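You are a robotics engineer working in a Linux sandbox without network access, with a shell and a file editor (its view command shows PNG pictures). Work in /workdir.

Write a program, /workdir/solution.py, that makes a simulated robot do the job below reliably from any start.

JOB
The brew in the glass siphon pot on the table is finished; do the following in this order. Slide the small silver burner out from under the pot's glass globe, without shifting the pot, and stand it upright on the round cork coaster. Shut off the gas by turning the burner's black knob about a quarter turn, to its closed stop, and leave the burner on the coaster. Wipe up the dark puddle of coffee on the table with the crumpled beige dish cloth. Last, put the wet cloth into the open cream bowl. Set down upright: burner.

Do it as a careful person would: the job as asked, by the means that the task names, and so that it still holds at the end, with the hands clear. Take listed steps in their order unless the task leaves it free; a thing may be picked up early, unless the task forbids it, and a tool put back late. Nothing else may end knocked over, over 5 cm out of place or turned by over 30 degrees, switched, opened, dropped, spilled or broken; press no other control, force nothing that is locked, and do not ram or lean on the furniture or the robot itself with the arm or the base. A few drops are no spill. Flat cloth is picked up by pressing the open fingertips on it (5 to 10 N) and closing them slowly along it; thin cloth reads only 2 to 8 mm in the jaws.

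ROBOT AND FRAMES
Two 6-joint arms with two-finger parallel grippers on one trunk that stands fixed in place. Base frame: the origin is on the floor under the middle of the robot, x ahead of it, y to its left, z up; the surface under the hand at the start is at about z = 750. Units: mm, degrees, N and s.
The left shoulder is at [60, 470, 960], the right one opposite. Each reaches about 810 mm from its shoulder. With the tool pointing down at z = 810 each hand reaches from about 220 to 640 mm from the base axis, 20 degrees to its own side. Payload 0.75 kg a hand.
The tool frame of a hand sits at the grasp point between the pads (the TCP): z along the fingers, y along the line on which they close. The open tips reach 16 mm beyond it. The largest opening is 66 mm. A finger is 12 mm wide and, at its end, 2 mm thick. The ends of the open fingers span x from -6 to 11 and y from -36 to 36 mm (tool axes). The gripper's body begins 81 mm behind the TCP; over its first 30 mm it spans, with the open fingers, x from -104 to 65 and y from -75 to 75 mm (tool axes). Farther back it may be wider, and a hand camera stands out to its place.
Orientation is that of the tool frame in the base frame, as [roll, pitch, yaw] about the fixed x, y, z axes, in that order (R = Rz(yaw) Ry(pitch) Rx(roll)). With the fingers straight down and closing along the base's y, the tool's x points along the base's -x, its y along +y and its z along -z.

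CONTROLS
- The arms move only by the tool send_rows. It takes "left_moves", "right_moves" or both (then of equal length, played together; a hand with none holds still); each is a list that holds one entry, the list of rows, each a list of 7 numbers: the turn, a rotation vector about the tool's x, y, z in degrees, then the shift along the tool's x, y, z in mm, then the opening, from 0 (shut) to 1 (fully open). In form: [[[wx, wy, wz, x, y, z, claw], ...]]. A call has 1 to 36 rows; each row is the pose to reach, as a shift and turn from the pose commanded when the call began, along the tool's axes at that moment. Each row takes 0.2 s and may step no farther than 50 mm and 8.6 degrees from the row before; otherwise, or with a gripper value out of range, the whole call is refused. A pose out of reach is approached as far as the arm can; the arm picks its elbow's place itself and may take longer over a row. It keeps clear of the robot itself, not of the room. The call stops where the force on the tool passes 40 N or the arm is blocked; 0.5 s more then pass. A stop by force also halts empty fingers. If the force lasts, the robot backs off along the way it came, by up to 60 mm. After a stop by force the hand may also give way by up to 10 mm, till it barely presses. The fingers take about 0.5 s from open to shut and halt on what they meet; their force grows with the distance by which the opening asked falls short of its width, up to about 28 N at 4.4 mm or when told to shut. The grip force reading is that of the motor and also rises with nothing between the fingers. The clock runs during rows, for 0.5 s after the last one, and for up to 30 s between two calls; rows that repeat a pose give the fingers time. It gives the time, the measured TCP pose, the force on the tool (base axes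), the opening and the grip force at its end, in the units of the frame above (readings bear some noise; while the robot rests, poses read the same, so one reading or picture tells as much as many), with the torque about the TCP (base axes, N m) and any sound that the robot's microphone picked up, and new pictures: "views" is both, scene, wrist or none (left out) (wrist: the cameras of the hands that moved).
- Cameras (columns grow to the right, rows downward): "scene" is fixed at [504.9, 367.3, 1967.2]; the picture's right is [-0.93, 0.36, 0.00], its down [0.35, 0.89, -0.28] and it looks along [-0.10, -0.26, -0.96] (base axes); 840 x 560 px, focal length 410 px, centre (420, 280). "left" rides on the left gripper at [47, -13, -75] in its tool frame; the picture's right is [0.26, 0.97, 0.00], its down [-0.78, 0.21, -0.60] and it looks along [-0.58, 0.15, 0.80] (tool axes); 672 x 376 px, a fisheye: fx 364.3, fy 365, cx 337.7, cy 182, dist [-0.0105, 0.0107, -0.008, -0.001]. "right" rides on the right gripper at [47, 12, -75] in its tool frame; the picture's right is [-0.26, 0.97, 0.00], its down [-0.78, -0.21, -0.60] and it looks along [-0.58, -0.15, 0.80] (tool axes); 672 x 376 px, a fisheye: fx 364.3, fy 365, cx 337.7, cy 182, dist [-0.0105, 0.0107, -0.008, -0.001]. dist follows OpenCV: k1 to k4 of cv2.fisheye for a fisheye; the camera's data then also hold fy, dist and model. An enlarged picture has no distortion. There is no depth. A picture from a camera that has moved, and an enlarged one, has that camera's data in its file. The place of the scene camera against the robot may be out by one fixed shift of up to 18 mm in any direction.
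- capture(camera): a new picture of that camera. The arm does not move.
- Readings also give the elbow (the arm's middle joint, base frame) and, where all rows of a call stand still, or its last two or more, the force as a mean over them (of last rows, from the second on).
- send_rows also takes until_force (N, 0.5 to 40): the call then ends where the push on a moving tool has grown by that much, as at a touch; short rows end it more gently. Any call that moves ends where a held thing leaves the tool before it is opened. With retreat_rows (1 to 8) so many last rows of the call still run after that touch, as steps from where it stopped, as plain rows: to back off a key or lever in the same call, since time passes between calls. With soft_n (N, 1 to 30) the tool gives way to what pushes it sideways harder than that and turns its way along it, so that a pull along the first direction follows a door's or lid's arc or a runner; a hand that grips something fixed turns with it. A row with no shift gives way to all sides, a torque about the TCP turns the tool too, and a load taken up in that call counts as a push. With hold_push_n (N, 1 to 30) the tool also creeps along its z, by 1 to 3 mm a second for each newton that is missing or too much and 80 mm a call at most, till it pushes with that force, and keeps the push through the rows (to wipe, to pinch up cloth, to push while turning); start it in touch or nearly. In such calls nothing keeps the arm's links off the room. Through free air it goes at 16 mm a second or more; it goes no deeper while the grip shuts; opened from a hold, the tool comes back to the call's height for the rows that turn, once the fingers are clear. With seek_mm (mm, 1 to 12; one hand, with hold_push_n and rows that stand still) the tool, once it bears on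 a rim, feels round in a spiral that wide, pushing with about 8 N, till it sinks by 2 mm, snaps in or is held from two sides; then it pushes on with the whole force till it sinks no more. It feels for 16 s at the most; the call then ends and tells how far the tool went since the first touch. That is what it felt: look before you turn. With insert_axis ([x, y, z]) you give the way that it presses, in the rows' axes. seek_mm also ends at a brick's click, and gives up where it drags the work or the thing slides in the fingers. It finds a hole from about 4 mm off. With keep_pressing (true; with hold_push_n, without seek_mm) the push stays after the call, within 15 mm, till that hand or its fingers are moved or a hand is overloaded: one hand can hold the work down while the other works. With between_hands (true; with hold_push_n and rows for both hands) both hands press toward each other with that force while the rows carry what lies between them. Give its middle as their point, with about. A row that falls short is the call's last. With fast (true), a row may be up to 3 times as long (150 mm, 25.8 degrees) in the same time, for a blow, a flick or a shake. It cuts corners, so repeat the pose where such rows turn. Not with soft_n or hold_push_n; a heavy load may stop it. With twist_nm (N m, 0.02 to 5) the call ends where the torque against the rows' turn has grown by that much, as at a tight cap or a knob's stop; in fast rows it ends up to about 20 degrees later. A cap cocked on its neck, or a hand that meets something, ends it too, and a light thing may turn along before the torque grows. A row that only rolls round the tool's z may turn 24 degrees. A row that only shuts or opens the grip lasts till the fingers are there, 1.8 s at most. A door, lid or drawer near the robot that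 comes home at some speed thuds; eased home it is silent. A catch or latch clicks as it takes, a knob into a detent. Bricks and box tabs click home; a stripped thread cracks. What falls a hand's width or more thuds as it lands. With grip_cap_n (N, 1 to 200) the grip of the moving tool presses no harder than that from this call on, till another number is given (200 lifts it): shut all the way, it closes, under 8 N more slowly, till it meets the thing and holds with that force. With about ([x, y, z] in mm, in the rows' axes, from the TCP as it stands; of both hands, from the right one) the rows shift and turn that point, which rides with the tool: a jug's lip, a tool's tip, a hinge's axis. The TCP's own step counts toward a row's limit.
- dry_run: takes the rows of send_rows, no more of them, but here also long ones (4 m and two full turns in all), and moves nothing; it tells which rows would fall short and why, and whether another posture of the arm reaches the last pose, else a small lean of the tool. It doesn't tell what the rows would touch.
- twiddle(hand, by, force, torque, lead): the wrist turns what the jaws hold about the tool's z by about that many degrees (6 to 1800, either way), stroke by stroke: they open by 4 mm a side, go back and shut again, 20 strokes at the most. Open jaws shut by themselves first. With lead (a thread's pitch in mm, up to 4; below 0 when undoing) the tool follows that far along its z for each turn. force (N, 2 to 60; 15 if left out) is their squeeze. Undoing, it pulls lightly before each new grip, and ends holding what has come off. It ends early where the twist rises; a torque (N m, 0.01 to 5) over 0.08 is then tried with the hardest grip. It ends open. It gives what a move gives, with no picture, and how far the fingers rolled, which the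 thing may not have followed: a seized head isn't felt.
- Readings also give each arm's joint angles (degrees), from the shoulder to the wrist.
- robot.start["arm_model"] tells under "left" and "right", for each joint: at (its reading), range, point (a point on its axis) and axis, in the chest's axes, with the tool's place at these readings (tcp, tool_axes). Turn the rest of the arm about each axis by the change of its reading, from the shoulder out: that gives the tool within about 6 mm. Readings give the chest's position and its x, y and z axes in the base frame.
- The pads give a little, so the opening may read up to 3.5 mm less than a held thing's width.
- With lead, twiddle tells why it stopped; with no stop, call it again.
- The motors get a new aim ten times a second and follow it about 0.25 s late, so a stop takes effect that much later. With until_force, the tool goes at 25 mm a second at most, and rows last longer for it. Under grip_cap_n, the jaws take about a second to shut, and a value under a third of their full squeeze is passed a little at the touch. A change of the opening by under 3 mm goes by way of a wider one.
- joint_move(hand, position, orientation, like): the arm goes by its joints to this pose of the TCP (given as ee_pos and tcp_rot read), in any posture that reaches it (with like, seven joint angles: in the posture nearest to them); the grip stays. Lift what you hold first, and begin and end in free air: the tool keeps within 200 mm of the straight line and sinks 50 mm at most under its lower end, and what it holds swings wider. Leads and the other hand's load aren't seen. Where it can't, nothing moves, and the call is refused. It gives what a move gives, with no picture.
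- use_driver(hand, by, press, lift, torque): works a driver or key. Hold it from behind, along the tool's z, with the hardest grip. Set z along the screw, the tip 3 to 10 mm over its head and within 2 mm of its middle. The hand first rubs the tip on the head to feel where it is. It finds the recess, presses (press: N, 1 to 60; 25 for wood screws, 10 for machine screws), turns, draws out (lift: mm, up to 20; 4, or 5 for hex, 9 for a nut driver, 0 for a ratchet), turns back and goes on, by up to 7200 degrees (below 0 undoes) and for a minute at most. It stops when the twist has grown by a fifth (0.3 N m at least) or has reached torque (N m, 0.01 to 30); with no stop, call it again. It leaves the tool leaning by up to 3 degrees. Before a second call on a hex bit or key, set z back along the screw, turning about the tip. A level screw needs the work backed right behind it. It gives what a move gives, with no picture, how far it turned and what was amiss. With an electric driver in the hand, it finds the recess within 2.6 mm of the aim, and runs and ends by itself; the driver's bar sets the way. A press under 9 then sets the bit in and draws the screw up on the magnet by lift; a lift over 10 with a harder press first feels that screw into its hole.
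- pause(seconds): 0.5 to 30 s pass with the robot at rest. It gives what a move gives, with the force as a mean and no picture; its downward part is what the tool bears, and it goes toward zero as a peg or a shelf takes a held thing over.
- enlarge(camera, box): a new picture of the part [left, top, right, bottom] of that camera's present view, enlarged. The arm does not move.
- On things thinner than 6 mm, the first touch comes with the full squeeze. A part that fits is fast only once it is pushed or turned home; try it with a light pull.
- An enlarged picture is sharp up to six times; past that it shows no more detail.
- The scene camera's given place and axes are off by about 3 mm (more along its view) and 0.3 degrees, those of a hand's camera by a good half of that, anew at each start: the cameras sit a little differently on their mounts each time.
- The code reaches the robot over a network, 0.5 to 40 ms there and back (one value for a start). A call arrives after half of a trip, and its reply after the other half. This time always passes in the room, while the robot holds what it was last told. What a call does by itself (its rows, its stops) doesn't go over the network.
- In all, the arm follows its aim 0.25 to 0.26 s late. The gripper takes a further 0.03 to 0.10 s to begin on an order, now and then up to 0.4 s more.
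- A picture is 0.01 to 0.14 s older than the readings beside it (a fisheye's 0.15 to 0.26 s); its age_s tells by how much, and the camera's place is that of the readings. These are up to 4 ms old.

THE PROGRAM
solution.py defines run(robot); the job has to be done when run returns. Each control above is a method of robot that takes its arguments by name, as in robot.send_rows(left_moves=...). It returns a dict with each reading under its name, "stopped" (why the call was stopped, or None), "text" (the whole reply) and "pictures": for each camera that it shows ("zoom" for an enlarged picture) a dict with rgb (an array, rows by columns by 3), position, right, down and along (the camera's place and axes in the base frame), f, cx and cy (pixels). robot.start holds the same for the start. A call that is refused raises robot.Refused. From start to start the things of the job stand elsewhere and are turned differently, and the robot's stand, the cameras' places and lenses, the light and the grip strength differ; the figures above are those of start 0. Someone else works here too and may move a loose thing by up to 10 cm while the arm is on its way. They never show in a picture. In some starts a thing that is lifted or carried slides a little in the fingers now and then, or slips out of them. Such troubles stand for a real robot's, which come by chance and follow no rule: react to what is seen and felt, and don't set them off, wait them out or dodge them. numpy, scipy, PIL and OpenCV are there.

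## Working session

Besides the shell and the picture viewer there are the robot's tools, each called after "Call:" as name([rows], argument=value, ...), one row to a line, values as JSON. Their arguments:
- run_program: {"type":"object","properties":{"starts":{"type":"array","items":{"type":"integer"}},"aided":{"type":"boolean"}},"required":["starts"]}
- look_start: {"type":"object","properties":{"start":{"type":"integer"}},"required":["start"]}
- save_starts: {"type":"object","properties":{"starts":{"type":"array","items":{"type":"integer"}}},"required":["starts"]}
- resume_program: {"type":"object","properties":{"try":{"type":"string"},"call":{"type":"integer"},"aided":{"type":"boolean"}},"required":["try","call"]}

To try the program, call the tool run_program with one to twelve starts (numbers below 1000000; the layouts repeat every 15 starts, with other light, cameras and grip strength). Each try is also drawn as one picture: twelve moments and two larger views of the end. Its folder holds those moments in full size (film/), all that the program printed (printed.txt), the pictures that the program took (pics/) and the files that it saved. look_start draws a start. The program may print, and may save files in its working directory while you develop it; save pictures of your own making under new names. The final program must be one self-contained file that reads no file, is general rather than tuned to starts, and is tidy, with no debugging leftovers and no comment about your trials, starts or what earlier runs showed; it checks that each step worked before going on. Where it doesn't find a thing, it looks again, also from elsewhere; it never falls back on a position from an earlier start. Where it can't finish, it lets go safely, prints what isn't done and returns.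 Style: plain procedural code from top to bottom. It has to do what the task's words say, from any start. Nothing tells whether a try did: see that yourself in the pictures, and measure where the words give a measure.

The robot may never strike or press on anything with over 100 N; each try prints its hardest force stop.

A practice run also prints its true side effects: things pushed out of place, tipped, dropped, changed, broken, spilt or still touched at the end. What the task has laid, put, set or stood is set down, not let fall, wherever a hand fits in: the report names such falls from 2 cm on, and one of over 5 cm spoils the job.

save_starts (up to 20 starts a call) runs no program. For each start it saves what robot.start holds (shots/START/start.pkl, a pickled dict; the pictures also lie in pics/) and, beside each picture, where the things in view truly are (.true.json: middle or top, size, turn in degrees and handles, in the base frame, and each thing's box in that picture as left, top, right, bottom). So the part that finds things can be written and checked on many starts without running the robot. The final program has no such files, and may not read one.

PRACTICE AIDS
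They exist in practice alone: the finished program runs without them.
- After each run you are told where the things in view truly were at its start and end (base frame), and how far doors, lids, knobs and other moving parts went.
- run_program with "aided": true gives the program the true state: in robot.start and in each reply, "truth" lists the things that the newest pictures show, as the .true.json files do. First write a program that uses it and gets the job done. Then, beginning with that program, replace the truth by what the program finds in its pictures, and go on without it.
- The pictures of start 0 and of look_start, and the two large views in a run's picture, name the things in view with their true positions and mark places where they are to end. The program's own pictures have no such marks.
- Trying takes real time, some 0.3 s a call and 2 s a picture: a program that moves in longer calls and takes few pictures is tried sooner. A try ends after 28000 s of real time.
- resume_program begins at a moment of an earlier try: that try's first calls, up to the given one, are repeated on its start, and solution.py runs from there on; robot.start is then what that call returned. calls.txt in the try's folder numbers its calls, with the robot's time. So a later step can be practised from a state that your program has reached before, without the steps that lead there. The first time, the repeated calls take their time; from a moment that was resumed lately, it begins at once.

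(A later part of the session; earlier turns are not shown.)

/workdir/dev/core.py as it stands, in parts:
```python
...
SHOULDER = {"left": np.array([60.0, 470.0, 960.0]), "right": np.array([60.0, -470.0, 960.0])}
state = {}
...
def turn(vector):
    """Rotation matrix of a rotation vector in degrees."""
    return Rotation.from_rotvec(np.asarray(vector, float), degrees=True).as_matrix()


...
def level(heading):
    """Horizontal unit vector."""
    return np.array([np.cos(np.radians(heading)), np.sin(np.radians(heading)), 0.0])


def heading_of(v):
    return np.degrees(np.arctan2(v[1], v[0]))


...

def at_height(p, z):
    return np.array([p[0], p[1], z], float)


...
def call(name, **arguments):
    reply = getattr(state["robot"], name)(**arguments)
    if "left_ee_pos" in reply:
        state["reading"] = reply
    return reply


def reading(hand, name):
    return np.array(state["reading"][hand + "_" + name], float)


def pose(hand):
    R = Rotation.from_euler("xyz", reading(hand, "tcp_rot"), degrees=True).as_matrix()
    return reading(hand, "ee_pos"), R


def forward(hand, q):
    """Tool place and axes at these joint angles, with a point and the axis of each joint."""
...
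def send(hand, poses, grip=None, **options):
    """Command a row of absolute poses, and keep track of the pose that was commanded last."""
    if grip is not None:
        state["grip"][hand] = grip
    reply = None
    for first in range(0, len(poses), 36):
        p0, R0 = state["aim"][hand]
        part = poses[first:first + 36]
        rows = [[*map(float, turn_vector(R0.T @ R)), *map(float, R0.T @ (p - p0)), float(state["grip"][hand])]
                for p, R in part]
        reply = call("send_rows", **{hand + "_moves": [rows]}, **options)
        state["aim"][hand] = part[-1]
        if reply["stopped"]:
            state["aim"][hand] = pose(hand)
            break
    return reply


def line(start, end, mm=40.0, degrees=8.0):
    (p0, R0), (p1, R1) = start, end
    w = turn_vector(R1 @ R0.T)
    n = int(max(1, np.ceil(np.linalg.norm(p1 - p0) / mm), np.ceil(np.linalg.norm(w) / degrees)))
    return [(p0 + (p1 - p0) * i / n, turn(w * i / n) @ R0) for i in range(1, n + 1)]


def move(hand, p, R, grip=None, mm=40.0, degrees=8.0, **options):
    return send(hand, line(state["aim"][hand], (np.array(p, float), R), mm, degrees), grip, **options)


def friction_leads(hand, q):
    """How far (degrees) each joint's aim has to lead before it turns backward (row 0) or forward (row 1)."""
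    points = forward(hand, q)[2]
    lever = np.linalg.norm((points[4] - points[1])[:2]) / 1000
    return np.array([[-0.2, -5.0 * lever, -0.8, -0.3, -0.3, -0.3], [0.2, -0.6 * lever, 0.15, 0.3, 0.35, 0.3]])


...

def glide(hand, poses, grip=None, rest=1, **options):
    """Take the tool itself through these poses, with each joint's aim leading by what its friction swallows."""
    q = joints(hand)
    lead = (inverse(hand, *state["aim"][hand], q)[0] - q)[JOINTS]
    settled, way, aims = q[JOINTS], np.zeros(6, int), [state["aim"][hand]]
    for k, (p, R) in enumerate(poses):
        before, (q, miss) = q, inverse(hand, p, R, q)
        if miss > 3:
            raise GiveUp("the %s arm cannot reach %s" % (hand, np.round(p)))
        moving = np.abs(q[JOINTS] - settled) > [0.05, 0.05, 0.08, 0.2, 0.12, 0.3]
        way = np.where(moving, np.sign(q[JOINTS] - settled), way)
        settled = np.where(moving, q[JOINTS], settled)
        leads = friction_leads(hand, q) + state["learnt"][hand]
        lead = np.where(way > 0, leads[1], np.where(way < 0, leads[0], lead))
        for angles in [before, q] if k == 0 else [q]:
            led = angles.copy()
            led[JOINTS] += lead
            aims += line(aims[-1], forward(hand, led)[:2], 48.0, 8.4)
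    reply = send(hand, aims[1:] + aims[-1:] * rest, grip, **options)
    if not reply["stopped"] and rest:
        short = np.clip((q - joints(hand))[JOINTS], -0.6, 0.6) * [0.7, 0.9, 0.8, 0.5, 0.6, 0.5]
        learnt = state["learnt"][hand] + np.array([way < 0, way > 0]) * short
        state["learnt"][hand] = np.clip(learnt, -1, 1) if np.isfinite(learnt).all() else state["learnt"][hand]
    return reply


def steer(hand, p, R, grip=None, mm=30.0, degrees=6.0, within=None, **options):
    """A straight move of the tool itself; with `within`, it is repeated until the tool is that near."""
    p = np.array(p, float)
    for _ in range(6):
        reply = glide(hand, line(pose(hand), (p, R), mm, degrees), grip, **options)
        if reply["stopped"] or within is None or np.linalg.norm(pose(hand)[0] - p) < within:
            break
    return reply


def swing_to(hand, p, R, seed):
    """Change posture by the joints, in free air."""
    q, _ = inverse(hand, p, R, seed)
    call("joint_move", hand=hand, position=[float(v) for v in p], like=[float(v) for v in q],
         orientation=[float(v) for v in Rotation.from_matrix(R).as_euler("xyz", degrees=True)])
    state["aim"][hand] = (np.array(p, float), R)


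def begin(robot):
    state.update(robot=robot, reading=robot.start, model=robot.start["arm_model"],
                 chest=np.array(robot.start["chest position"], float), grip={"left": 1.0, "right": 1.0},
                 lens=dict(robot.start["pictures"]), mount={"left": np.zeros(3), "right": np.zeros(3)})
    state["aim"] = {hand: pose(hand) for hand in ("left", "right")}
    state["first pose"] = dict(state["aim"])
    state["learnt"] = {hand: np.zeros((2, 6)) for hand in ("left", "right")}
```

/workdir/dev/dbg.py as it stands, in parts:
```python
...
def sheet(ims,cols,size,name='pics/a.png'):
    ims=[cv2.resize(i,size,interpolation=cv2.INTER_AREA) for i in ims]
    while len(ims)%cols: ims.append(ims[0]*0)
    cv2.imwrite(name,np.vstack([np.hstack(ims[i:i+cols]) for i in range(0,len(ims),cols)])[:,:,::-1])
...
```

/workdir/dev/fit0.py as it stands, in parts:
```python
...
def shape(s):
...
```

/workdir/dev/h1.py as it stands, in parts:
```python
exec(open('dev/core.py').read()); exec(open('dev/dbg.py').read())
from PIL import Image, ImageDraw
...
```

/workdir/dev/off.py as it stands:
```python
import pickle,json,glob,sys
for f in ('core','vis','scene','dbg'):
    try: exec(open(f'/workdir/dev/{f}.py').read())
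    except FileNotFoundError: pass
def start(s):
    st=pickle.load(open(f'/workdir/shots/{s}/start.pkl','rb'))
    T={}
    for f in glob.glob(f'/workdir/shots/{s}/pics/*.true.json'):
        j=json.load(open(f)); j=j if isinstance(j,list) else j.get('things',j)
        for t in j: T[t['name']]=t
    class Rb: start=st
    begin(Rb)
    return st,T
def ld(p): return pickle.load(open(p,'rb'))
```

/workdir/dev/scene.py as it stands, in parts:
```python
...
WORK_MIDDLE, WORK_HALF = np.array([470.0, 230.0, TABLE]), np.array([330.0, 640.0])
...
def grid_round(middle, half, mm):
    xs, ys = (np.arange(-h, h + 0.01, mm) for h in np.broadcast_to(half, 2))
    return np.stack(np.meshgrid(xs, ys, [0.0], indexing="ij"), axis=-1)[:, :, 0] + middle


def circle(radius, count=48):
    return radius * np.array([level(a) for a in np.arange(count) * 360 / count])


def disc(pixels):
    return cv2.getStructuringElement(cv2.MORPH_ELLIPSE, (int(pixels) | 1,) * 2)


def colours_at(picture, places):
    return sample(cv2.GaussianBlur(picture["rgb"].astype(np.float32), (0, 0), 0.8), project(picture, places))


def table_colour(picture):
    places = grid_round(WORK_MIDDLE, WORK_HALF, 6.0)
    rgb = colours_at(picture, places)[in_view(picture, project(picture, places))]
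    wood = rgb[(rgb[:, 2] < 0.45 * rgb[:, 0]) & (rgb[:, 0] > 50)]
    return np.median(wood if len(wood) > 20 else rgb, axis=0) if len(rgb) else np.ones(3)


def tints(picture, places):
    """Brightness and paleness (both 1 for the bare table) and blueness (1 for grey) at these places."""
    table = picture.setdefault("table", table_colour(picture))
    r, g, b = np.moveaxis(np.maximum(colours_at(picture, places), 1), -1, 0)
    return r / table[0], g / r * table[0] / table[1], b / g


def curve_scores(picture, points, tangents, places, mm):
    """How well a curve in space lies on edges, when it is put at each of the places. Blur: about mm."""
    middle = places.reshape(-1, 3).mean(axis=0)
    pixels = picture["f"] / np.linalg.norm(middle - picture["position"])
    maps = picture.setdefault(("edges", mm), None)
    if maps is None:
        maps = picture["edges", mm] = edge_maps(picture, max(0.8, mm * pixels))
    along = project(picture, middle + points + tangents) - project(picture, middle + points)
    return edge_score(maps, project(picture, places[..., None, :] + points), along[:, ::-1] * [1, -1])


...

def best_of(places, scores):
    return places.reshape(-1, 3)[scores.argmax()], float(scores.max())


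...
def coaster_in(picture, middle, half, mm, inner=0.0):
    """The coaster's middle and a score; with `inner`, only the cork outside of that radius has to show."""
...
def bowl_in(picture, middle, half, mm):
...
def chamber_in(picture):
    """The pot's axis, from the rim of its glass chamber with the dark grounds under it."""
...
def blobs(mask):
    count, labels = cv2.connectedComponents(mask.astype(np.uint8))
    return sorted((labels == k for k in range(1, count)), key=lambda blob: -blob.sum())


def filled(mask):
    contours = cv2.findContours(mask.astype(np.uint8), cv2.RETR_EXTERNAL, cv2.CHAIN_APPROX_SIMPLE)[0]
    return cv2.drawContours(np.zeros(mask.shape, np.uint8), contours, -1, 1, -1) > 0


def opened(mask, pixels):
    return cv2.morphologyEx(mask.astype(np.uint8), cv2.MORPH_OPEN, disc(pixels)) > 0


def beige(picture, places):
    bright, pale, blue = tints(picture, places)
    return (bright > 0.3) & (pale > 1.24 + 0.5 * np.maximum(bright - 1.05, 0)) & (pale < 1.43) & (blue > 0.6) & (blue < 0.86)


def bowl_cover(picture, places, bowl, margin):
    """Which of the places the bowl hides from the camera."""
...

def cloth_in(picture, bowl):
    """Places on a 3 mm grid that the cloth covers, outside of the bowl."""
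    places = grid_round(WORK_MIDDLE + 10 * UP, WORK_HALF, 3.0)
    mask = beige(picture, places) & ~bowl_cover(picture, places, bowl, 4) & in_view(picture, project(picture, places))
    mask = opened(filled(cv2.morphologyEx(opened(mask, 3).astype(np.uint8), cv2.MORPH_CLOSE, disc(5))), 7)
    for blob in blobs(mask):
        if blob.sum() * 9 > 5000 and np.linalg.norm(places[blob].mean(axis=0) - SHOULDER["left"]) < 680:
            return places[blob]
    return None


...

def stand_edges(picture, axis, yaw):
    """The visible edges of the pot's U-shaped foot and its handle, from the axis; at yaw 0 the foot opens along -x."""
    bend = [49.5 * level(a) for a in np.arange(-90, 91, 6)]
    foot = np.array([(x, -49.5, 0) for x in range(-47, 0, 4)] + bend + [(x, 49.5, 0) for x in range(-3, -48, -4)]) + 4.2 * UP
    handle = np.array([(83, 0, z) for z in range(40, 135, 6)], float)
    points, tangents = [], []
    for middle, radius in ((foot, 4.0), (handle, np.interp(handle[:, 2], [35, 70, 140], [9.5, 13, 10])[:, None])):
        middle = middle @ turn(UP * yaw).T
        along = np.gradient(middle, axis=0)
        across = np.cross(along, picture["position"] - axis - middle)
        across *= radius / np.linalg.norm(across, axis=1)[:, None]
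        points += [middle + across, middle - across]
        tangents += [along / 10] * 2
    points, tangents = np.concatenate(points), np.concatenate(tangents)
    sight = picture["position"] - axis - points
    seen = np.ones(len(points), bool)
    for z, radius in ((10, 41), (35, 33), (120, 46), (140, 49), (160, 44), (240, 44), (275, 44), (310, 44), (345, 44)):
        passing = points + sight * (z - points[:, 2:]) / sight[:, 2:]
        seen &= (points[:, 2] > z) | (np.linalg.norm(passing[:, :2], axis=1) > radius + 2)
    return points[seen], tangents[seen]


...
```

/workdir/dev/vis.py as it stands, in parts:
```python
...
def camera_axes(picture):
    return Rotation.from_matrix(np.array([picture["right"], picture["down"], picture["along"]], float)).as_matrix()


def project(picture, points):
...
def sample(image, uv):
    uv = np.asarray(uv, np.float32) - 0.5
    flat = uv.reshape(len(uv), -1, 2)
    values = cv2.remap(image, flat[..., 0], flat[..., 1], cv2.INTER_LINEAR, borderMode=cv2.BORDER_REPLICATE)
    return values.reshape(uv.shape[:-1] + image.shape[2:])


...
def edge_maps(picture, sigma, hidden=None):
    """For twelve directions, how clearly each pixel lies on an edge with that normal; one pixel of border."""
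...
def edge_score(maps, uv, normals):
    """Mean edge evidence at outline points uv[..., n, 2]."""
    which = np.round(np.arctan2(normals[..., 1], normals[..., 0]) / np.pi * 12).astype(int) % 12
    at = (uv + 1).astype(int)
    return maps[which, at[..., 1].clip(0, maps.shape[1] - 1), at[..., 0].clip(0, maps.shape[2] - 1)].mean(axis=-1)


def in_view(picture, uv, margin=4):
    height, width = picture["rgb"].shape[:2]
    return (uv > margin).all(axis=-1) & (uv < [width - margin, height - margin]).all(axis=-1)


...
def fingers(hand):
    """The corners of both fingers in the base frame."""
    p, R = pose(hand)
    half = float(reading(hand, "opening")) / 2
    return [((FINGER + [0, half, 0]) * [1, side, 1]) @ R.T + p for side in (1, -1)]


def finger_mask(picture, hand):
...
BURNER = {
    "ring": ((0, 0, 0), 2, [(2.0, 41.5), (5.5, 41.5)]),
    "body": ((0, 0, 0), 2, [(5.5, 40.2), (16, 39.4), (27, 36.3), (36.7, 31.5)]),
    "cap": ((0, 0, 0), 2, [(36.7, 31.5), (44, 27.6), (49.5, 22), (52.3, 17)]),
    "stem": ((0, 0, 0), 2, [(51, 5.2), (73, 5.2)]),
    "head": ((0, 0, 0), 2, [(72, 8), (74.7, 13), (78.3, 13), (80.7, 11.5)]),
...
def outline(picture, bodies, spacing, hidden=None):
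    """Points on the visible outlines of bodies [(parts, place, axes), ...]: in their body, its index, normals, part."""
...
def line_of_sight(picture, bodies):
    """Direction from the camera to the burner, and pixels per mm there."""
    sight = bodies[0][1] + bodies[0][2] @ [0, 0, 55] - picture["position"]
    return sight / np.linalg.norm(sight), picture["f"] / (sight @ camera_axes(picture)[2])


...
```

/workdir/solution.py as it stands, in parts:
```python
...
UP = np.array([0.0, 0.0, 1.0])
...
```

View /workdir/pics/a.png

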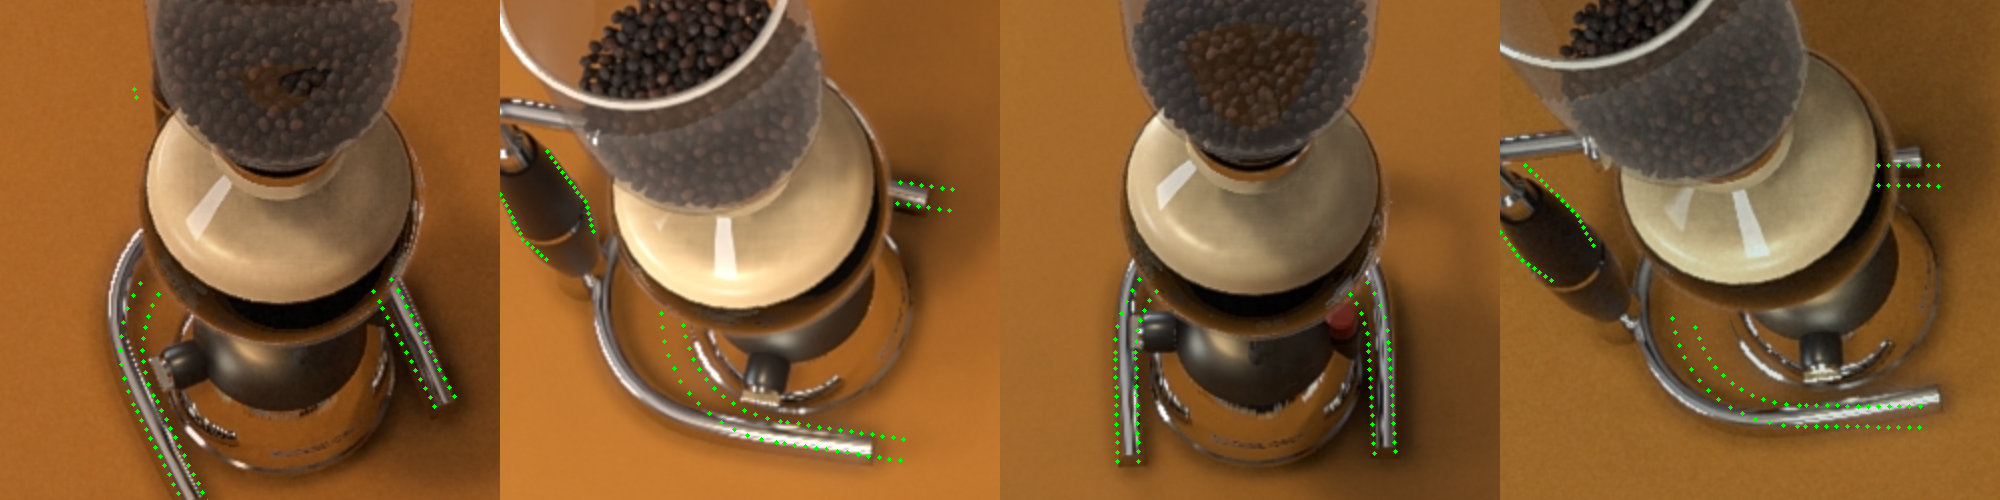

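```bash
cd /workdir; cat > dev/c6.py <<'E'
exec(open('/workdir/dev/off.py').read())
ims=[]
for r in sorted(glob.glob('runs/01[12]_*')):
    T=ld(r+'/T.pkl'); A=ld(r+'/Aa.pkl'); z=ld(r+'/Apot.pkl')
    C,q=coaster_in(A,np.array(T['coaster']['centre']),24,1.0); B=at_height(T['glass brewing chamber']['centre'],754.2)+at_height(C-T['coaster']['centre'],0)
    pl=grid_round(B+[20,0,0],[80,70],0.25); im=np.ascontiguousarray(np.clip(colours_at(z,pl)*1.3,0,255).astype(np.uint8))
    for x in range(-60,101,20):
        cv2.line(im,(0,(x+60)*4),(560,(x+60)*4),(0,255,0) if x else (0,0,255),1)
    for y in range(-60,61,20): cv2.line(im,((y+70)*4,0),((y+70)*4,640),(0,255,0) if y else (0,0,255),1)
    ims.append(im)
sheet(ims,4,(490,560))
E
python3 dev/c6.py
```

```text
(no output)
```

View /workdir/pics/a.png

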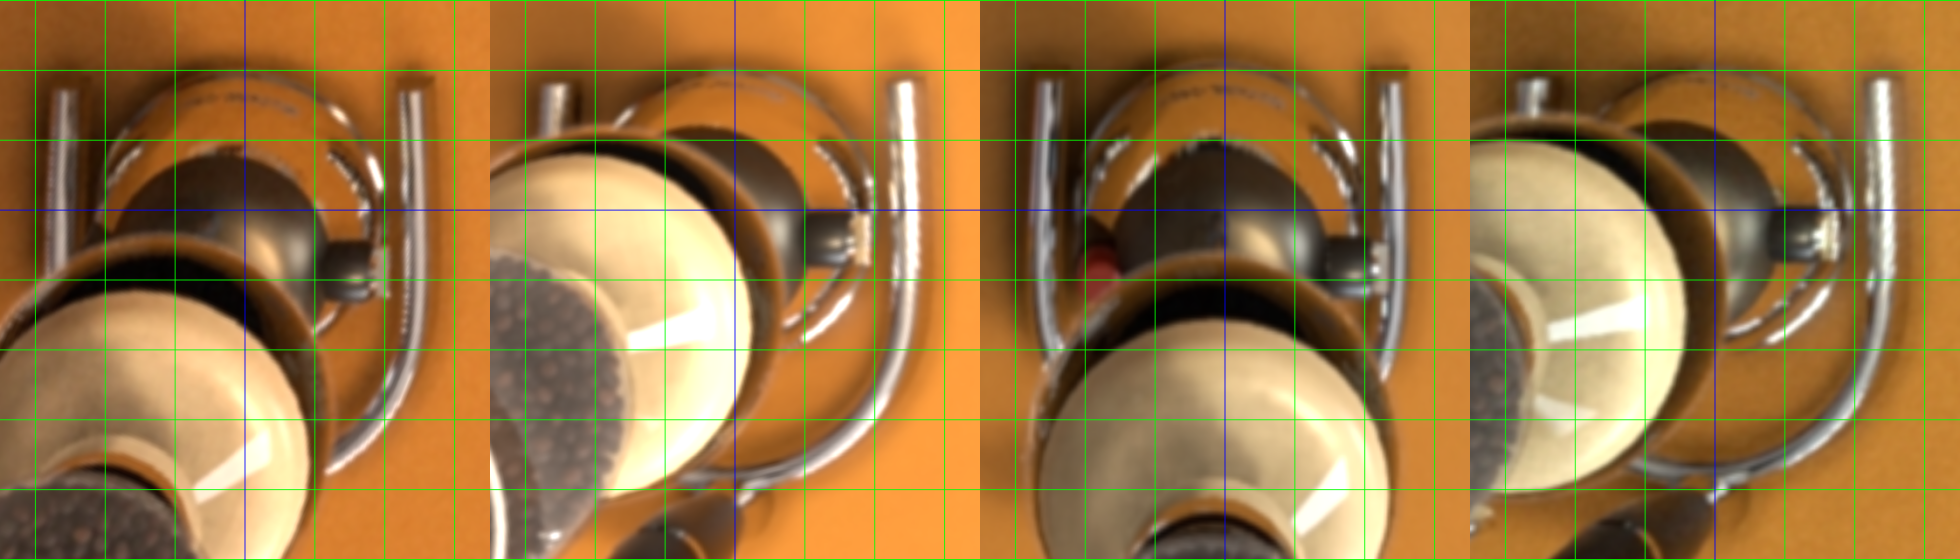

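```bash
cd /workdir; python3 - <<'E'
s=open('dev/scene.py').read()
s=s[:s.index('def stand_edges')]
s+='''def foot_line(picture, axis, yaw):
    """What shows of the pot's U-shaped foot, from the axis, and its normals; at yaw 0 the foot opens along -x."""
    bend = [50 * level(a) + [25.5, 0, 0] for a in np.arange(-90, 91, 3)]
    points = [(x, -50, 0) for x in np.arange(-36, 24, 2.5)] + bend + [(x, 50, 0) for x in np.arange(21.5, -37, -2.5)]
    points = (np.array(points) + 4.2 * UP) @ turn(UP * yaw).T
    normals = np.cross(np.gradient(points, axis=0), UP) / 2.55
    sight = picture["position"] - axis - points
    seen = np.ones(len(points), bool)
    for z, radius in ((35, 36), (120, 46), (140, 49), (160, 44), (240, 44), (275, 44), (310, 44), (345, 44)):
        seen &= np.linalg.norm((points + sight * z / sight[:, 2:])[:, :2], axis=1) > radius + 4
    return points[seen], normals[seen]


def foot_in(picture, axis):
    """The pot's axis at the table, its yaw and a score, from the grey sheen along its chrome foot."""
    yaws = np.arange(-180, 180, 4.0)
    for half, mm, blur in ((9, 1.5, 1.8), (3, 0.3, 1.0)):
        field = grid_round(axis + 4.2 * UP, 100, 0.5)
        grey = cv2.GaussianBlur(np.clip(tints(picture, field)[2], 0.5, 0.9).astype(np.float32), (0, 0), 2 * blur)
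        places, found = grid_round(axis, half, mm).reshape(-1, 3), []
        for yaw in yaws:
            points, normals = foot_line(picture, axis, yaw)
            on, left, right = (sample(grey, (places[:, None] + points + k * normals - field[0, 0])[..., 1::-1] * 2 + 0.5)
                               for k in (0, -5, 5))
            found.append((*best_of(places, (on - (left + right) / 2 - 0.04).sum(axis=1) / np.sqrt(len(points) + 1)), yaw))
        axis, score, yaw = max(found, key=lambda f: f[1])
        yaws = yaw + np.arange(-6, 6.1, 0.5)
    return axis, yaw, score
'''
open('dev/scene.py','w').write(s)
E
cat > dev/c5.py <<'E'
exec(open('/workdir/dev/off.py').read())
import time
for r in sorted(glob.glob('runs/01[12]_*')):
    T=ld(r+'/T.pkl'); B,q=chamber_in(ld(r+'/A.pkl')); z=ld(r+'/Apot.pkl'); t0=time.time()
    a,yaw,q=foot_in(z,B); print(r,a-B,a-T['glass brewing chamber']['centre'],yaw,round(q,2),time.time()-t0)
o=[]
for s in range(35):
    st,T=start(s); z=st['pictures']['scene']; B,q=chamber_in(z); a,yaw,q=foot_in(z,B); o.append(f'{yaw:.1f}/{q:.2f}')
print(o)
E
python3 dev/c5.py
```

```text
runs/011_start24 [0.9 0.  0. ] [  -2.1   -8.  -229. ] 0.0 2.22 0.2646160125732422
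runs/012_start13 [-0.9  3.9  0. ] [  12.1   -4.1 -229. ] 0.5 2.01 0.245924711227417
runs/012_start20 [ 3.6 -0.6  0. ] [  -4.4  -10.6 -229. ] 0.5 2.15 0.24173307418823242
runs/012_start29 [-1.2 -2.4  0. ] [   2.8   -1.4 -229. ] 1.0 1.98 0.23747539520263672
['-4.5/0.60', '-0.5/0.54', '1.5/0.49', '-4.5/0.86', '-0.5/0.66', '1.0/1.07', '-3.0/0.68', '-1.0/0.65', '-1.5/1.01', '-5.0/0.53', '-2.0/0.35', '-1.5/0.49', '0.5/1.00', '-1.5/0.69', '1.5/0.29', '0.5/0.72', '-3.5/0.59', '-0.5/1.35', '1.0/0.54', '0.5/1.33', '0.5/1.13', '1.5/0.68', '-2.5/0.86', '-4.0/0.68', '0.0/1.17', '-2.0/0.72', '-2.0/0.59', '0.5/1.41', '-0.5/0.60', '-3.0/0.72', '-1.5/0.83', '-0.5/0.74', '2.0/0.54', '-3.0/0.45', '0.5/1.01']
```

```bash
cd /workdir; python3 - <<'E'
s=open('dev/core.py').read()
s=s.replace('''        if reply["stopped"]:
            state["aim"][hand] = pose(hand)
            break
    return reply
''','''        if reply["stopped"]:
            swing_to(hand, *pose(hand), reading(hand, "joint angles"))
            break
    return reply


def set_grip(hand, grip, rows, **options):
    return send(hand, [state["aim"][hand]] * rows, grip, **options)
''')
s=s.replace('''def move(hand, p, R, grip=None, mm=40.0, degrees=8.0, **options):
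    return send(hand, line(state["aim"][hand], (np.array(p, float), R), mm, degrees), grip, **options)


''','')
s=s.replace('''    return np.array([[-0.2, -5.0 * lever, -0.8, -0.3, -0.3, -0.3], [0.2, -0.6 * lever, 0.15, 0.3, 0.35, 0.3]])
''','''    leads = np.array([[-0.2, -5.0 * lever, -0.8, -0.3, -0.3, -0.3], [0.2, -0.6 * lever, 0.15, 0.3, 0.35, 0.3]])
    return leads + state["loaded"][hand] * np.array([[0, -1.1, -0.2, 0, 0, 0], [0, -0.4, -0.1, 0, 0, 0]])
''')
s=s.replace("def glide(hand, poses, grip=None, rest=1, **options):","def glide(hand, poses, grip=None, rest=1, free=True):")
s=s.replace('''aims[-1:] * rest, grip, **options)
    if not reply["stopped"] and rest:''','''aims[-1:] * rest, grip)
    if free and not reply["stopped"]:''')
s=s.replace('''        state["learnt"][hand] = np.clip(learnt, -1, 1) if np.isfinite(learnt).all() else state["learnt"][hand]
    return reply''','''        state["learnt"][hand] = np.clip(learnt, -1, 1)
    return not reply["stopped"]''')
s=s.replace('''    """Take the tool itself through these poses, with each joint's aim leading by what its friction swallows."""''','''    """Take the tool through these poses, with each joint's aim leading by what its friction swallows.

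    Moves in free air refine those leads. False if the move was stopped."""''')
s=s.replace('''        reply = glide(hand, line(pose(hand), (p, R), mm, degrees), grip, **options)
        if reply["stopped"] or within is None or np.linalg.norm(pose(hand)[0] - p) < within:
            break
    return reply''','''        if not glide(hand, line(pose(hand), (p, R), mm, degrees), grip, **options):
            return False
        if within is None or np.linalg.norm(pose(hand)[0] - p) < within:
            break
    return True


def touch_down(hand, p, R, lowest, step, lag):
    """Lower the tool from p in steps until it stays behind by `lag`. Gives the height at which it rests."""
    for z in np.arange(p[2], lowest, -step):
        if not steer(hand, at_height(p, z), R, mm=step, free=False) or pose(hand)[0][2] - z > lag:
            break
    return pose(hand)[0][2]''')
s=s.replace('''def swing_to(hand, p, R, seed):
    """Change posture by the joints, in free air."""
''','''def swing_to(hand, p, R, seed=None):
    """Go by the joints, which can also change between fingers down and fingers level."""
    if seed is None:
        waist = heading_of(p - SHOULDER[hand]) * state["model"][hand]["axis"][0][2]
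        seed = [waist, 10, 0, 110, 0, 80 if R[2, 2] < -0.8 else -40, 0]
''')
s=s.replace('''    state["learnt"] =''','''    state["loaded"] = {"left": False, "right": False}
    state["learnt"] =''')
s=s.replace('''def at_height(p, z):''','''def apart(a, b):
    """Distance along the table."""
    return np.linalg.norm(np.subtract(a, b)[..., :2], axis=-1)


def at_height(p, z):''')
s=s.replace('''def pose(hand):''','''def opening(hand):
    return float(reading(hand, "opening"))


def pose(hand):''')
open('dev/core.py','w').write(s)

s=open('dev/vis.py').read()
s=s.replace('float(reading(hand, "opening")) / 2','opening(hand) / 2')
open('dev/vis.py','w').write(s)

s=open('dev/scene.py').read()
a=s.index('def curve_scores'); b=s.index('def best_of')
s=s[:a]+'''def edges_of(picture, place, mm):
    """The picture's edge maps, blurred by about mm at that place."""
    if ("edges", mm) not in picture:
        picture["edges", mm] = edge_maps(picture, max(0.8, mm * picture["f"] / np.linalg.norm(place - picture["position"])))
    return picture["edges", mm]


def curve_scores(picture, points, tangents, places, mm):
    """How well a curve in space lies on edges, when it is put at each of the places."""
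    middle = places.reshape(-1, 3).mean(axis=0)
    along = project(picture, middle + points + tangents) - project(picture, middle + points)
    return edge_score(edges_of(picture, middle, mm), project(picture, places[..., None, :] + points), along[:, ::-1] * [1, -1])


def ring_scores(picture, radius, places, mm):
    return curve_scores(picture, circle(radius), np.cross(UP, circle(1.0)), places, mm)


'''+s[b:]
s=s.replace('''    table = picture.setdefault("table", table_colour(picture))
''','''    if "table" not in picture:
        picture["table"] = table_colour(picture)
    table = picture["table"]
''')
a=s.index('def cloth_in'); b=s.index('def foot_line')
s=s[:a]+'''def arm_cover(picture, places):
    """Which of the places the arms may hide from the scene camera."""
    mask = np.zeros(picture["rgb"].shape[:2], np.uint8)
    for hand in SHOULDER:
        p, R, points, _ = forward(hand, reading(hand, "joint angles"))
        body = p - 105 * R[:, 2]
        for a, b, radius in ((points[1] - 130 * UP, points[1], 75), (points[1], points[2], 70), (points[2], points[4], 42),
                             (points[4], body, 45), (body, p, 45), (body - 55 * R[:, 1], body + 55 * R[:, 1], 32),
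                             (body - 80 * R[:, 0], body + 40 * R[:, 0], 35)):
            for point in np.linspace(a, b, 12):
                pixels = radius * picture["f"] / ((point - picture["position"]) @ camera_axes(picture)[2])
                cv2.circle(mask, [int(v) for v in project(picture, point)], int(pixels), 1, -1)
    uv = project(picture, places)
    return sample(mask, uv.reshape(len(uv), -1, 2)).reshape(uv.shape[:-1]) > 0


def cloth_in(picture, bowl, least=5000):
    """Places on a 3 mm grid that the cloth covers outside of the bowl, if they come to `least` mm2."""
    places = grid_round(WORK_MIDDLE + 10 * UP, WORK_HALF, 3.0)
    mask = beige(picture, places) & in_view(picture, project(picture, places))
    mask &= ~bowl_cover(picture, places, bowl, 4) & ~arm_cover(picture, places)
    mask = opened(filled(cv2.morphologyEx(opened(mask, 3).astype(np.uint8), cv2.MORPH_CLOSE, disc(5))), 7)
    for blob in blobs(mask):
        if blob.sum() * 9 > least and apart(places[blob].mean(axis=0), SHOULDER["left"]) < 650:
            return places[blob]
    return None


def dark(picture, places):
    """Where the table's colour is blotted out, also under the lamp's glare."""
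    bright = tints(picture, places)[0]
    rgb, table = colours_at(picture, places) ** 2.2, picture["table"] ** 2.2
    return (bright < 0.55) | (rgb[..., 0] - rgb[..., 2] < 0.25 * (table[0] - table[2]))


def puddle_in(picture, others):
    """Places on a 3 mm grid that the puddle covers: a dark patch with bare table round it."""
    places = grid_round(WORK_MIDDLE, WORK_HALF, 3.0)
    bright, pale, blue = tints(picture, places)
    hidden = arm_cover(picture, places)
    found = []
    for blob in blobs(opened(filled(opened(dark(picture, places), 3)), 5)):
        middle = places[blob].mean(axis=0)
        if 800 < blob.sum() * 9 < 15000 and apart(others, middle).min() > 110 and apart(middle, SHOULDER["left"]) < 650:
            rim = (cv2.dilate(blob.astype(np.uint8), disc(11)) - cv2.dilate(blob.astype(np.uint8), disc(5))) > 0
            bare = np.mean((bright[rim] > 0.6) & (blue[rim] < 0.86))
            found.append((bare * np.mean((blue[blob] < 1.0) & (bright[blob] < 0.55) & ~hidden[blob]), places[blob]))
    score, patch = max(found, key=lambda f: f[0], default=(0, None))
    return patch if score > 0.3 else None


def stains_in(picture, puddle):
    """Places on a 1 mm grid round the puddle's site that are still darker than the table about them."""
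    middle = puddle.mean(axis=0)
    places = grid_round(middle, apart(puddle, middle).max() + 70, 1.0)
    green = np.clip(colours_at(picture, places)[..., 1] * 120 / picture["table"][1], 0, 255).astype(np.uint8)
    green = cv2.morphologyEx(cv2.medianBlur(green, 3), cv2.MORPH_CLOSE, disc(5))
    darker = 1 - cv2.GaussianBlur(green.astype(np.float32), (0, 0), 1.0) / cv2.morphologyEx(green, cv2.MORPH_CLOSE, disc(45))
    near = apart(places, middle) < apart(puddle, middle).max() + 35
    return places[opened((darker > 0.05) & near, 3)]


def burner_in(picture, place, yaw, half):
    """The upright burner near that place and yaw, seen from above: its foot, its yaw and a score."""
    yaws = yaw + np.arange(-30, 31, 6.0)
    for half, mm, blur in ((half, 1.5, 1.3), (2.0, 0.5, 0.7)):
        places, found = grid_round(place, half, mm), []
        for yaw in yaws:
            R = turn(UP * yaw)
            edge = outline(picture, [(BURNER, place, R)], 2.5 * line_of_sight(picture, [(BURNER, place, R)])[1])
            if edge is None:
                return place, yaw, 0.0
            uv = project(picture, places[..., None, :] + edge[0] @ R.T)
            found.append((*best_of(places, edge_score(edges_of(picture, place, blur), uv, edge[2])), yaw))
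        place, score, yaw = max(found, key=lambda f: f[1])
        yaws = yaw + np.arange(-4.5, 4.6, 1.5)
    return place, yaw, score


'''+s[b:]
s+='''

def patch_shift(hand, patch, shows, reach):
    """How far the hand's camera sees a patch (on a 3 mm grid) from where it is given, and how well it fits there."""
    picture = call("capture", camera=hand)["pictures"][hand]
    middle = patch.mean(axis=0)
    places = grid_round(middle, 300, 3.0)
    uv = project(picture, places)
    seen = in_view(picture, uv) & (sample(finger_mask(picture, hand), uv) == 0)
    votes = np.where(seen, np.where(shows(picture, places), 1, -1), 0)
    cells = np.round((patch - places[0, 0])[::2, :2] / 3).astype(int)
    shifts = grid_round(np.zeros(3), reach, 3.0).reshape(-1, 3)
    at = (cells + np.round(shifts[:, None, :2] / 3).astype(int)).clip(0, len(places) - 1)
    scores = votes[at[..., 0], at[..., 1]].sum(axis=1)
    return shifts[scores >= scores.max() - 2].mean(axis=0), scores.max() / max(np.abs(votes[tuple(at[scores.argmax()].T)]).sum(), 50)


def knob_angle(picture, burner):
    """The knob's turn from its closed stop, where the blade on its face stands upright, and a score."""
    _, p, R = burner
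    places = p + (grid_round(np.zeros(3), 1.5, 0.25)[..., [0, 2, 1]] + [0, 47.5, 39]) @ R.T
    angles, scores = np.arange(-30, 150, 1.5), []
    for angle in angles:
        Q = R @ turn([0, angle, 0])
        points = np.array([(x, 0, z) for x in (-1.0, 0.0, 1.0) for z in np.linspace(-6.5, 6.5, 20)]) @ Q.T
        scores.append(curve_scores(picture, points, Q[:, 2], places, 0.25).max())
    return angles[np.argmax(scores)], max(scores)
'''
open('dev/scene.py','w').write(s)
E
cat >> dev/off.py <<'E'
def ldpic(f):
    j=json.load(open(f[:-4]+'.json')); j['rgb']=cv2.imread(f)[:,:,::-1].copy()
    for k in ('position','right','down','along'): j[k]=np.array(j[k],float)
    return j
E
ls runs/007_start0/pics | grep png | tr '\n' ' '; cat runs/007_start0/pics/*zoom.json | head -c 400; echo; grep -n -i 'enlarge' runs/007_start0/calls.txt | tail -8
cat > dev/c7.py <<'E'
exec(open('/workdir/dev/off.py').read())
import time
st,T=start(0)
r='runs/008_start0/'
for n,s in (('k0a',8),('k0b',8),('k0c',8),('k1a',10),('k1b',10),('k2',11)):
    t0=time.time(); print(n,knob_angle(ld(r+n+'.pkl'),ld(r+f'see{s}.pkl')['b'][0]),time.time()-t0)
for s in range(5,12):
    d=ld(r+f'see{s}.pkl'); print(s,knob_angle(d['z'],d['b'][0]))
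z=ld(r+'d.pkl'); z['table']=table_colour(st['pictures']['scene']); t0=time.time()
print(burner_in(z,np.array([340,-20,766.]),35,30),coaster_in(z,np.array([340,-20,766.]),50,1.0,42),time.time()-t0)
ims=[]
r='runs/009_start0/'
P=puddle_in(st['pictures']['scene'],[[530,30,750]])
for n in ('s0','s3','s5'):
    z=ld(r+n+'.pkl'); z['table']=table_colour(st['pictures']['scene']); S=stains_in(z,P); im=z['rgb'].copy(); print(n,len(S))
    for u in project(z,S[::3]): cv2.circle(im,(int(u[0]),int(u[1])),0,(0,255,0),-1)
    ims.append(im)
sheet(ims,3,(660,440))
for r in sorted(glob.glob('runs/01[12]_*')):
    T=ld(r+'/T.pkl'); z=ld(r+'/Wbowl.pkl'); z['table']=table_colour(ld(r+'/A.pkl')); W=np.array(T['cream waste bowl']['centre'])
    w,q=bowl_in(z,W,60,2.0); print(r,w-W,q)
E
python3 dev/c7.py
```

```text
000_left.png 000_right.png 000_scene.png 001_zoom.png 002_zoom.png 008_zoom.png 012_zoom.png 014_zoom.png 018_zoom.png 020_zoom.png 021_zoom.png 024_zoom.png 025_zoom.png 031_zoom.png 036_zoom.png 041_zoom.png 042_zoom.png 044_zoom.png 049_zoom.png 053_zoom.png {"position": [262.7, 159.6, 1184.2], "right": [-0.2554, 0.9668, 0.0105], "down": [0.7807, 0.1997, 0.5922], "along": [0.5705, 0.1595, -0.8057], "f": 520.8, "cx": 336.3, "cy": 346.8, "age_s": 0.198}{"position": [288.7, -100.3, 1078.4], "right": [0.2555, 0.9667, -0.0132], "down": [0.779, -0.1978, 0.5951], "along": [0.5726, -0.1623, -0.8037], "f": 514.2, "cx": 334.1, "cy": 352.9, "age_s": 0.214}{"posi
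21:21 31.0 s enlarge
26:26 35.6 s enlarge
30:30 40.5 s enlarge
34:34 46.7 s enlarge
35:35 46.8 s enlarge
37:37 49.2 s enlarge
41:41 53.2 s enlarge
44:44 57.0 s enlarge
k0a (np.float64(90.0), np.float32(0.74144655)) 0.3244953155517578
k0b (np.float64(90.0), np.float32(0.7231497)) 0.2622659206390381
k0c (np.float64(36.0), np.float32(0.6175404)) 0.2434070110321045
k1a (np.float64(34.5), np.float32(0.6298083)) 0.24938011169433594
k1b (np.float64(33.0), np.float32(0.5967199)) 0.24836969375610352
k2 (np.float64(0.0), np.float32(0.6632577)) 0.25536632537841797
5 (np.float64(91.5), np.float32(0.66253763))
6 (np.float64(91.5), np.float32(0.5953858))
7 (np.float64(91.5), np.float32(0.62002873))
8 (np.float64(88.5), np.float32(0.744789))
9 (np.float64(34.5), np.float32(0.62488335))
10 (np.float64(34.5), np.float32(0.63652104))
11 (np.float64(1.5), np.float32(0.62239414))
(array([340.5, -22. , 766. ]), np.float64(30.5), 0.5078584551811218) (array([338., -25., 756.]), 0.4109903872013092) 0.8922402858734131
s0 4252
s3 4984
s5 3662
runs/011_start24 [-2. -2. 34.] 0.3936983346939087
runs/012_start13 [10. -2. 34.] 0.18874509632587433
runs/012_start20 [ -2. -12.  34.] 0.6593806743621826
runs/012_start29 [ 6.  4. 34.] 0.31461280584335327
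```

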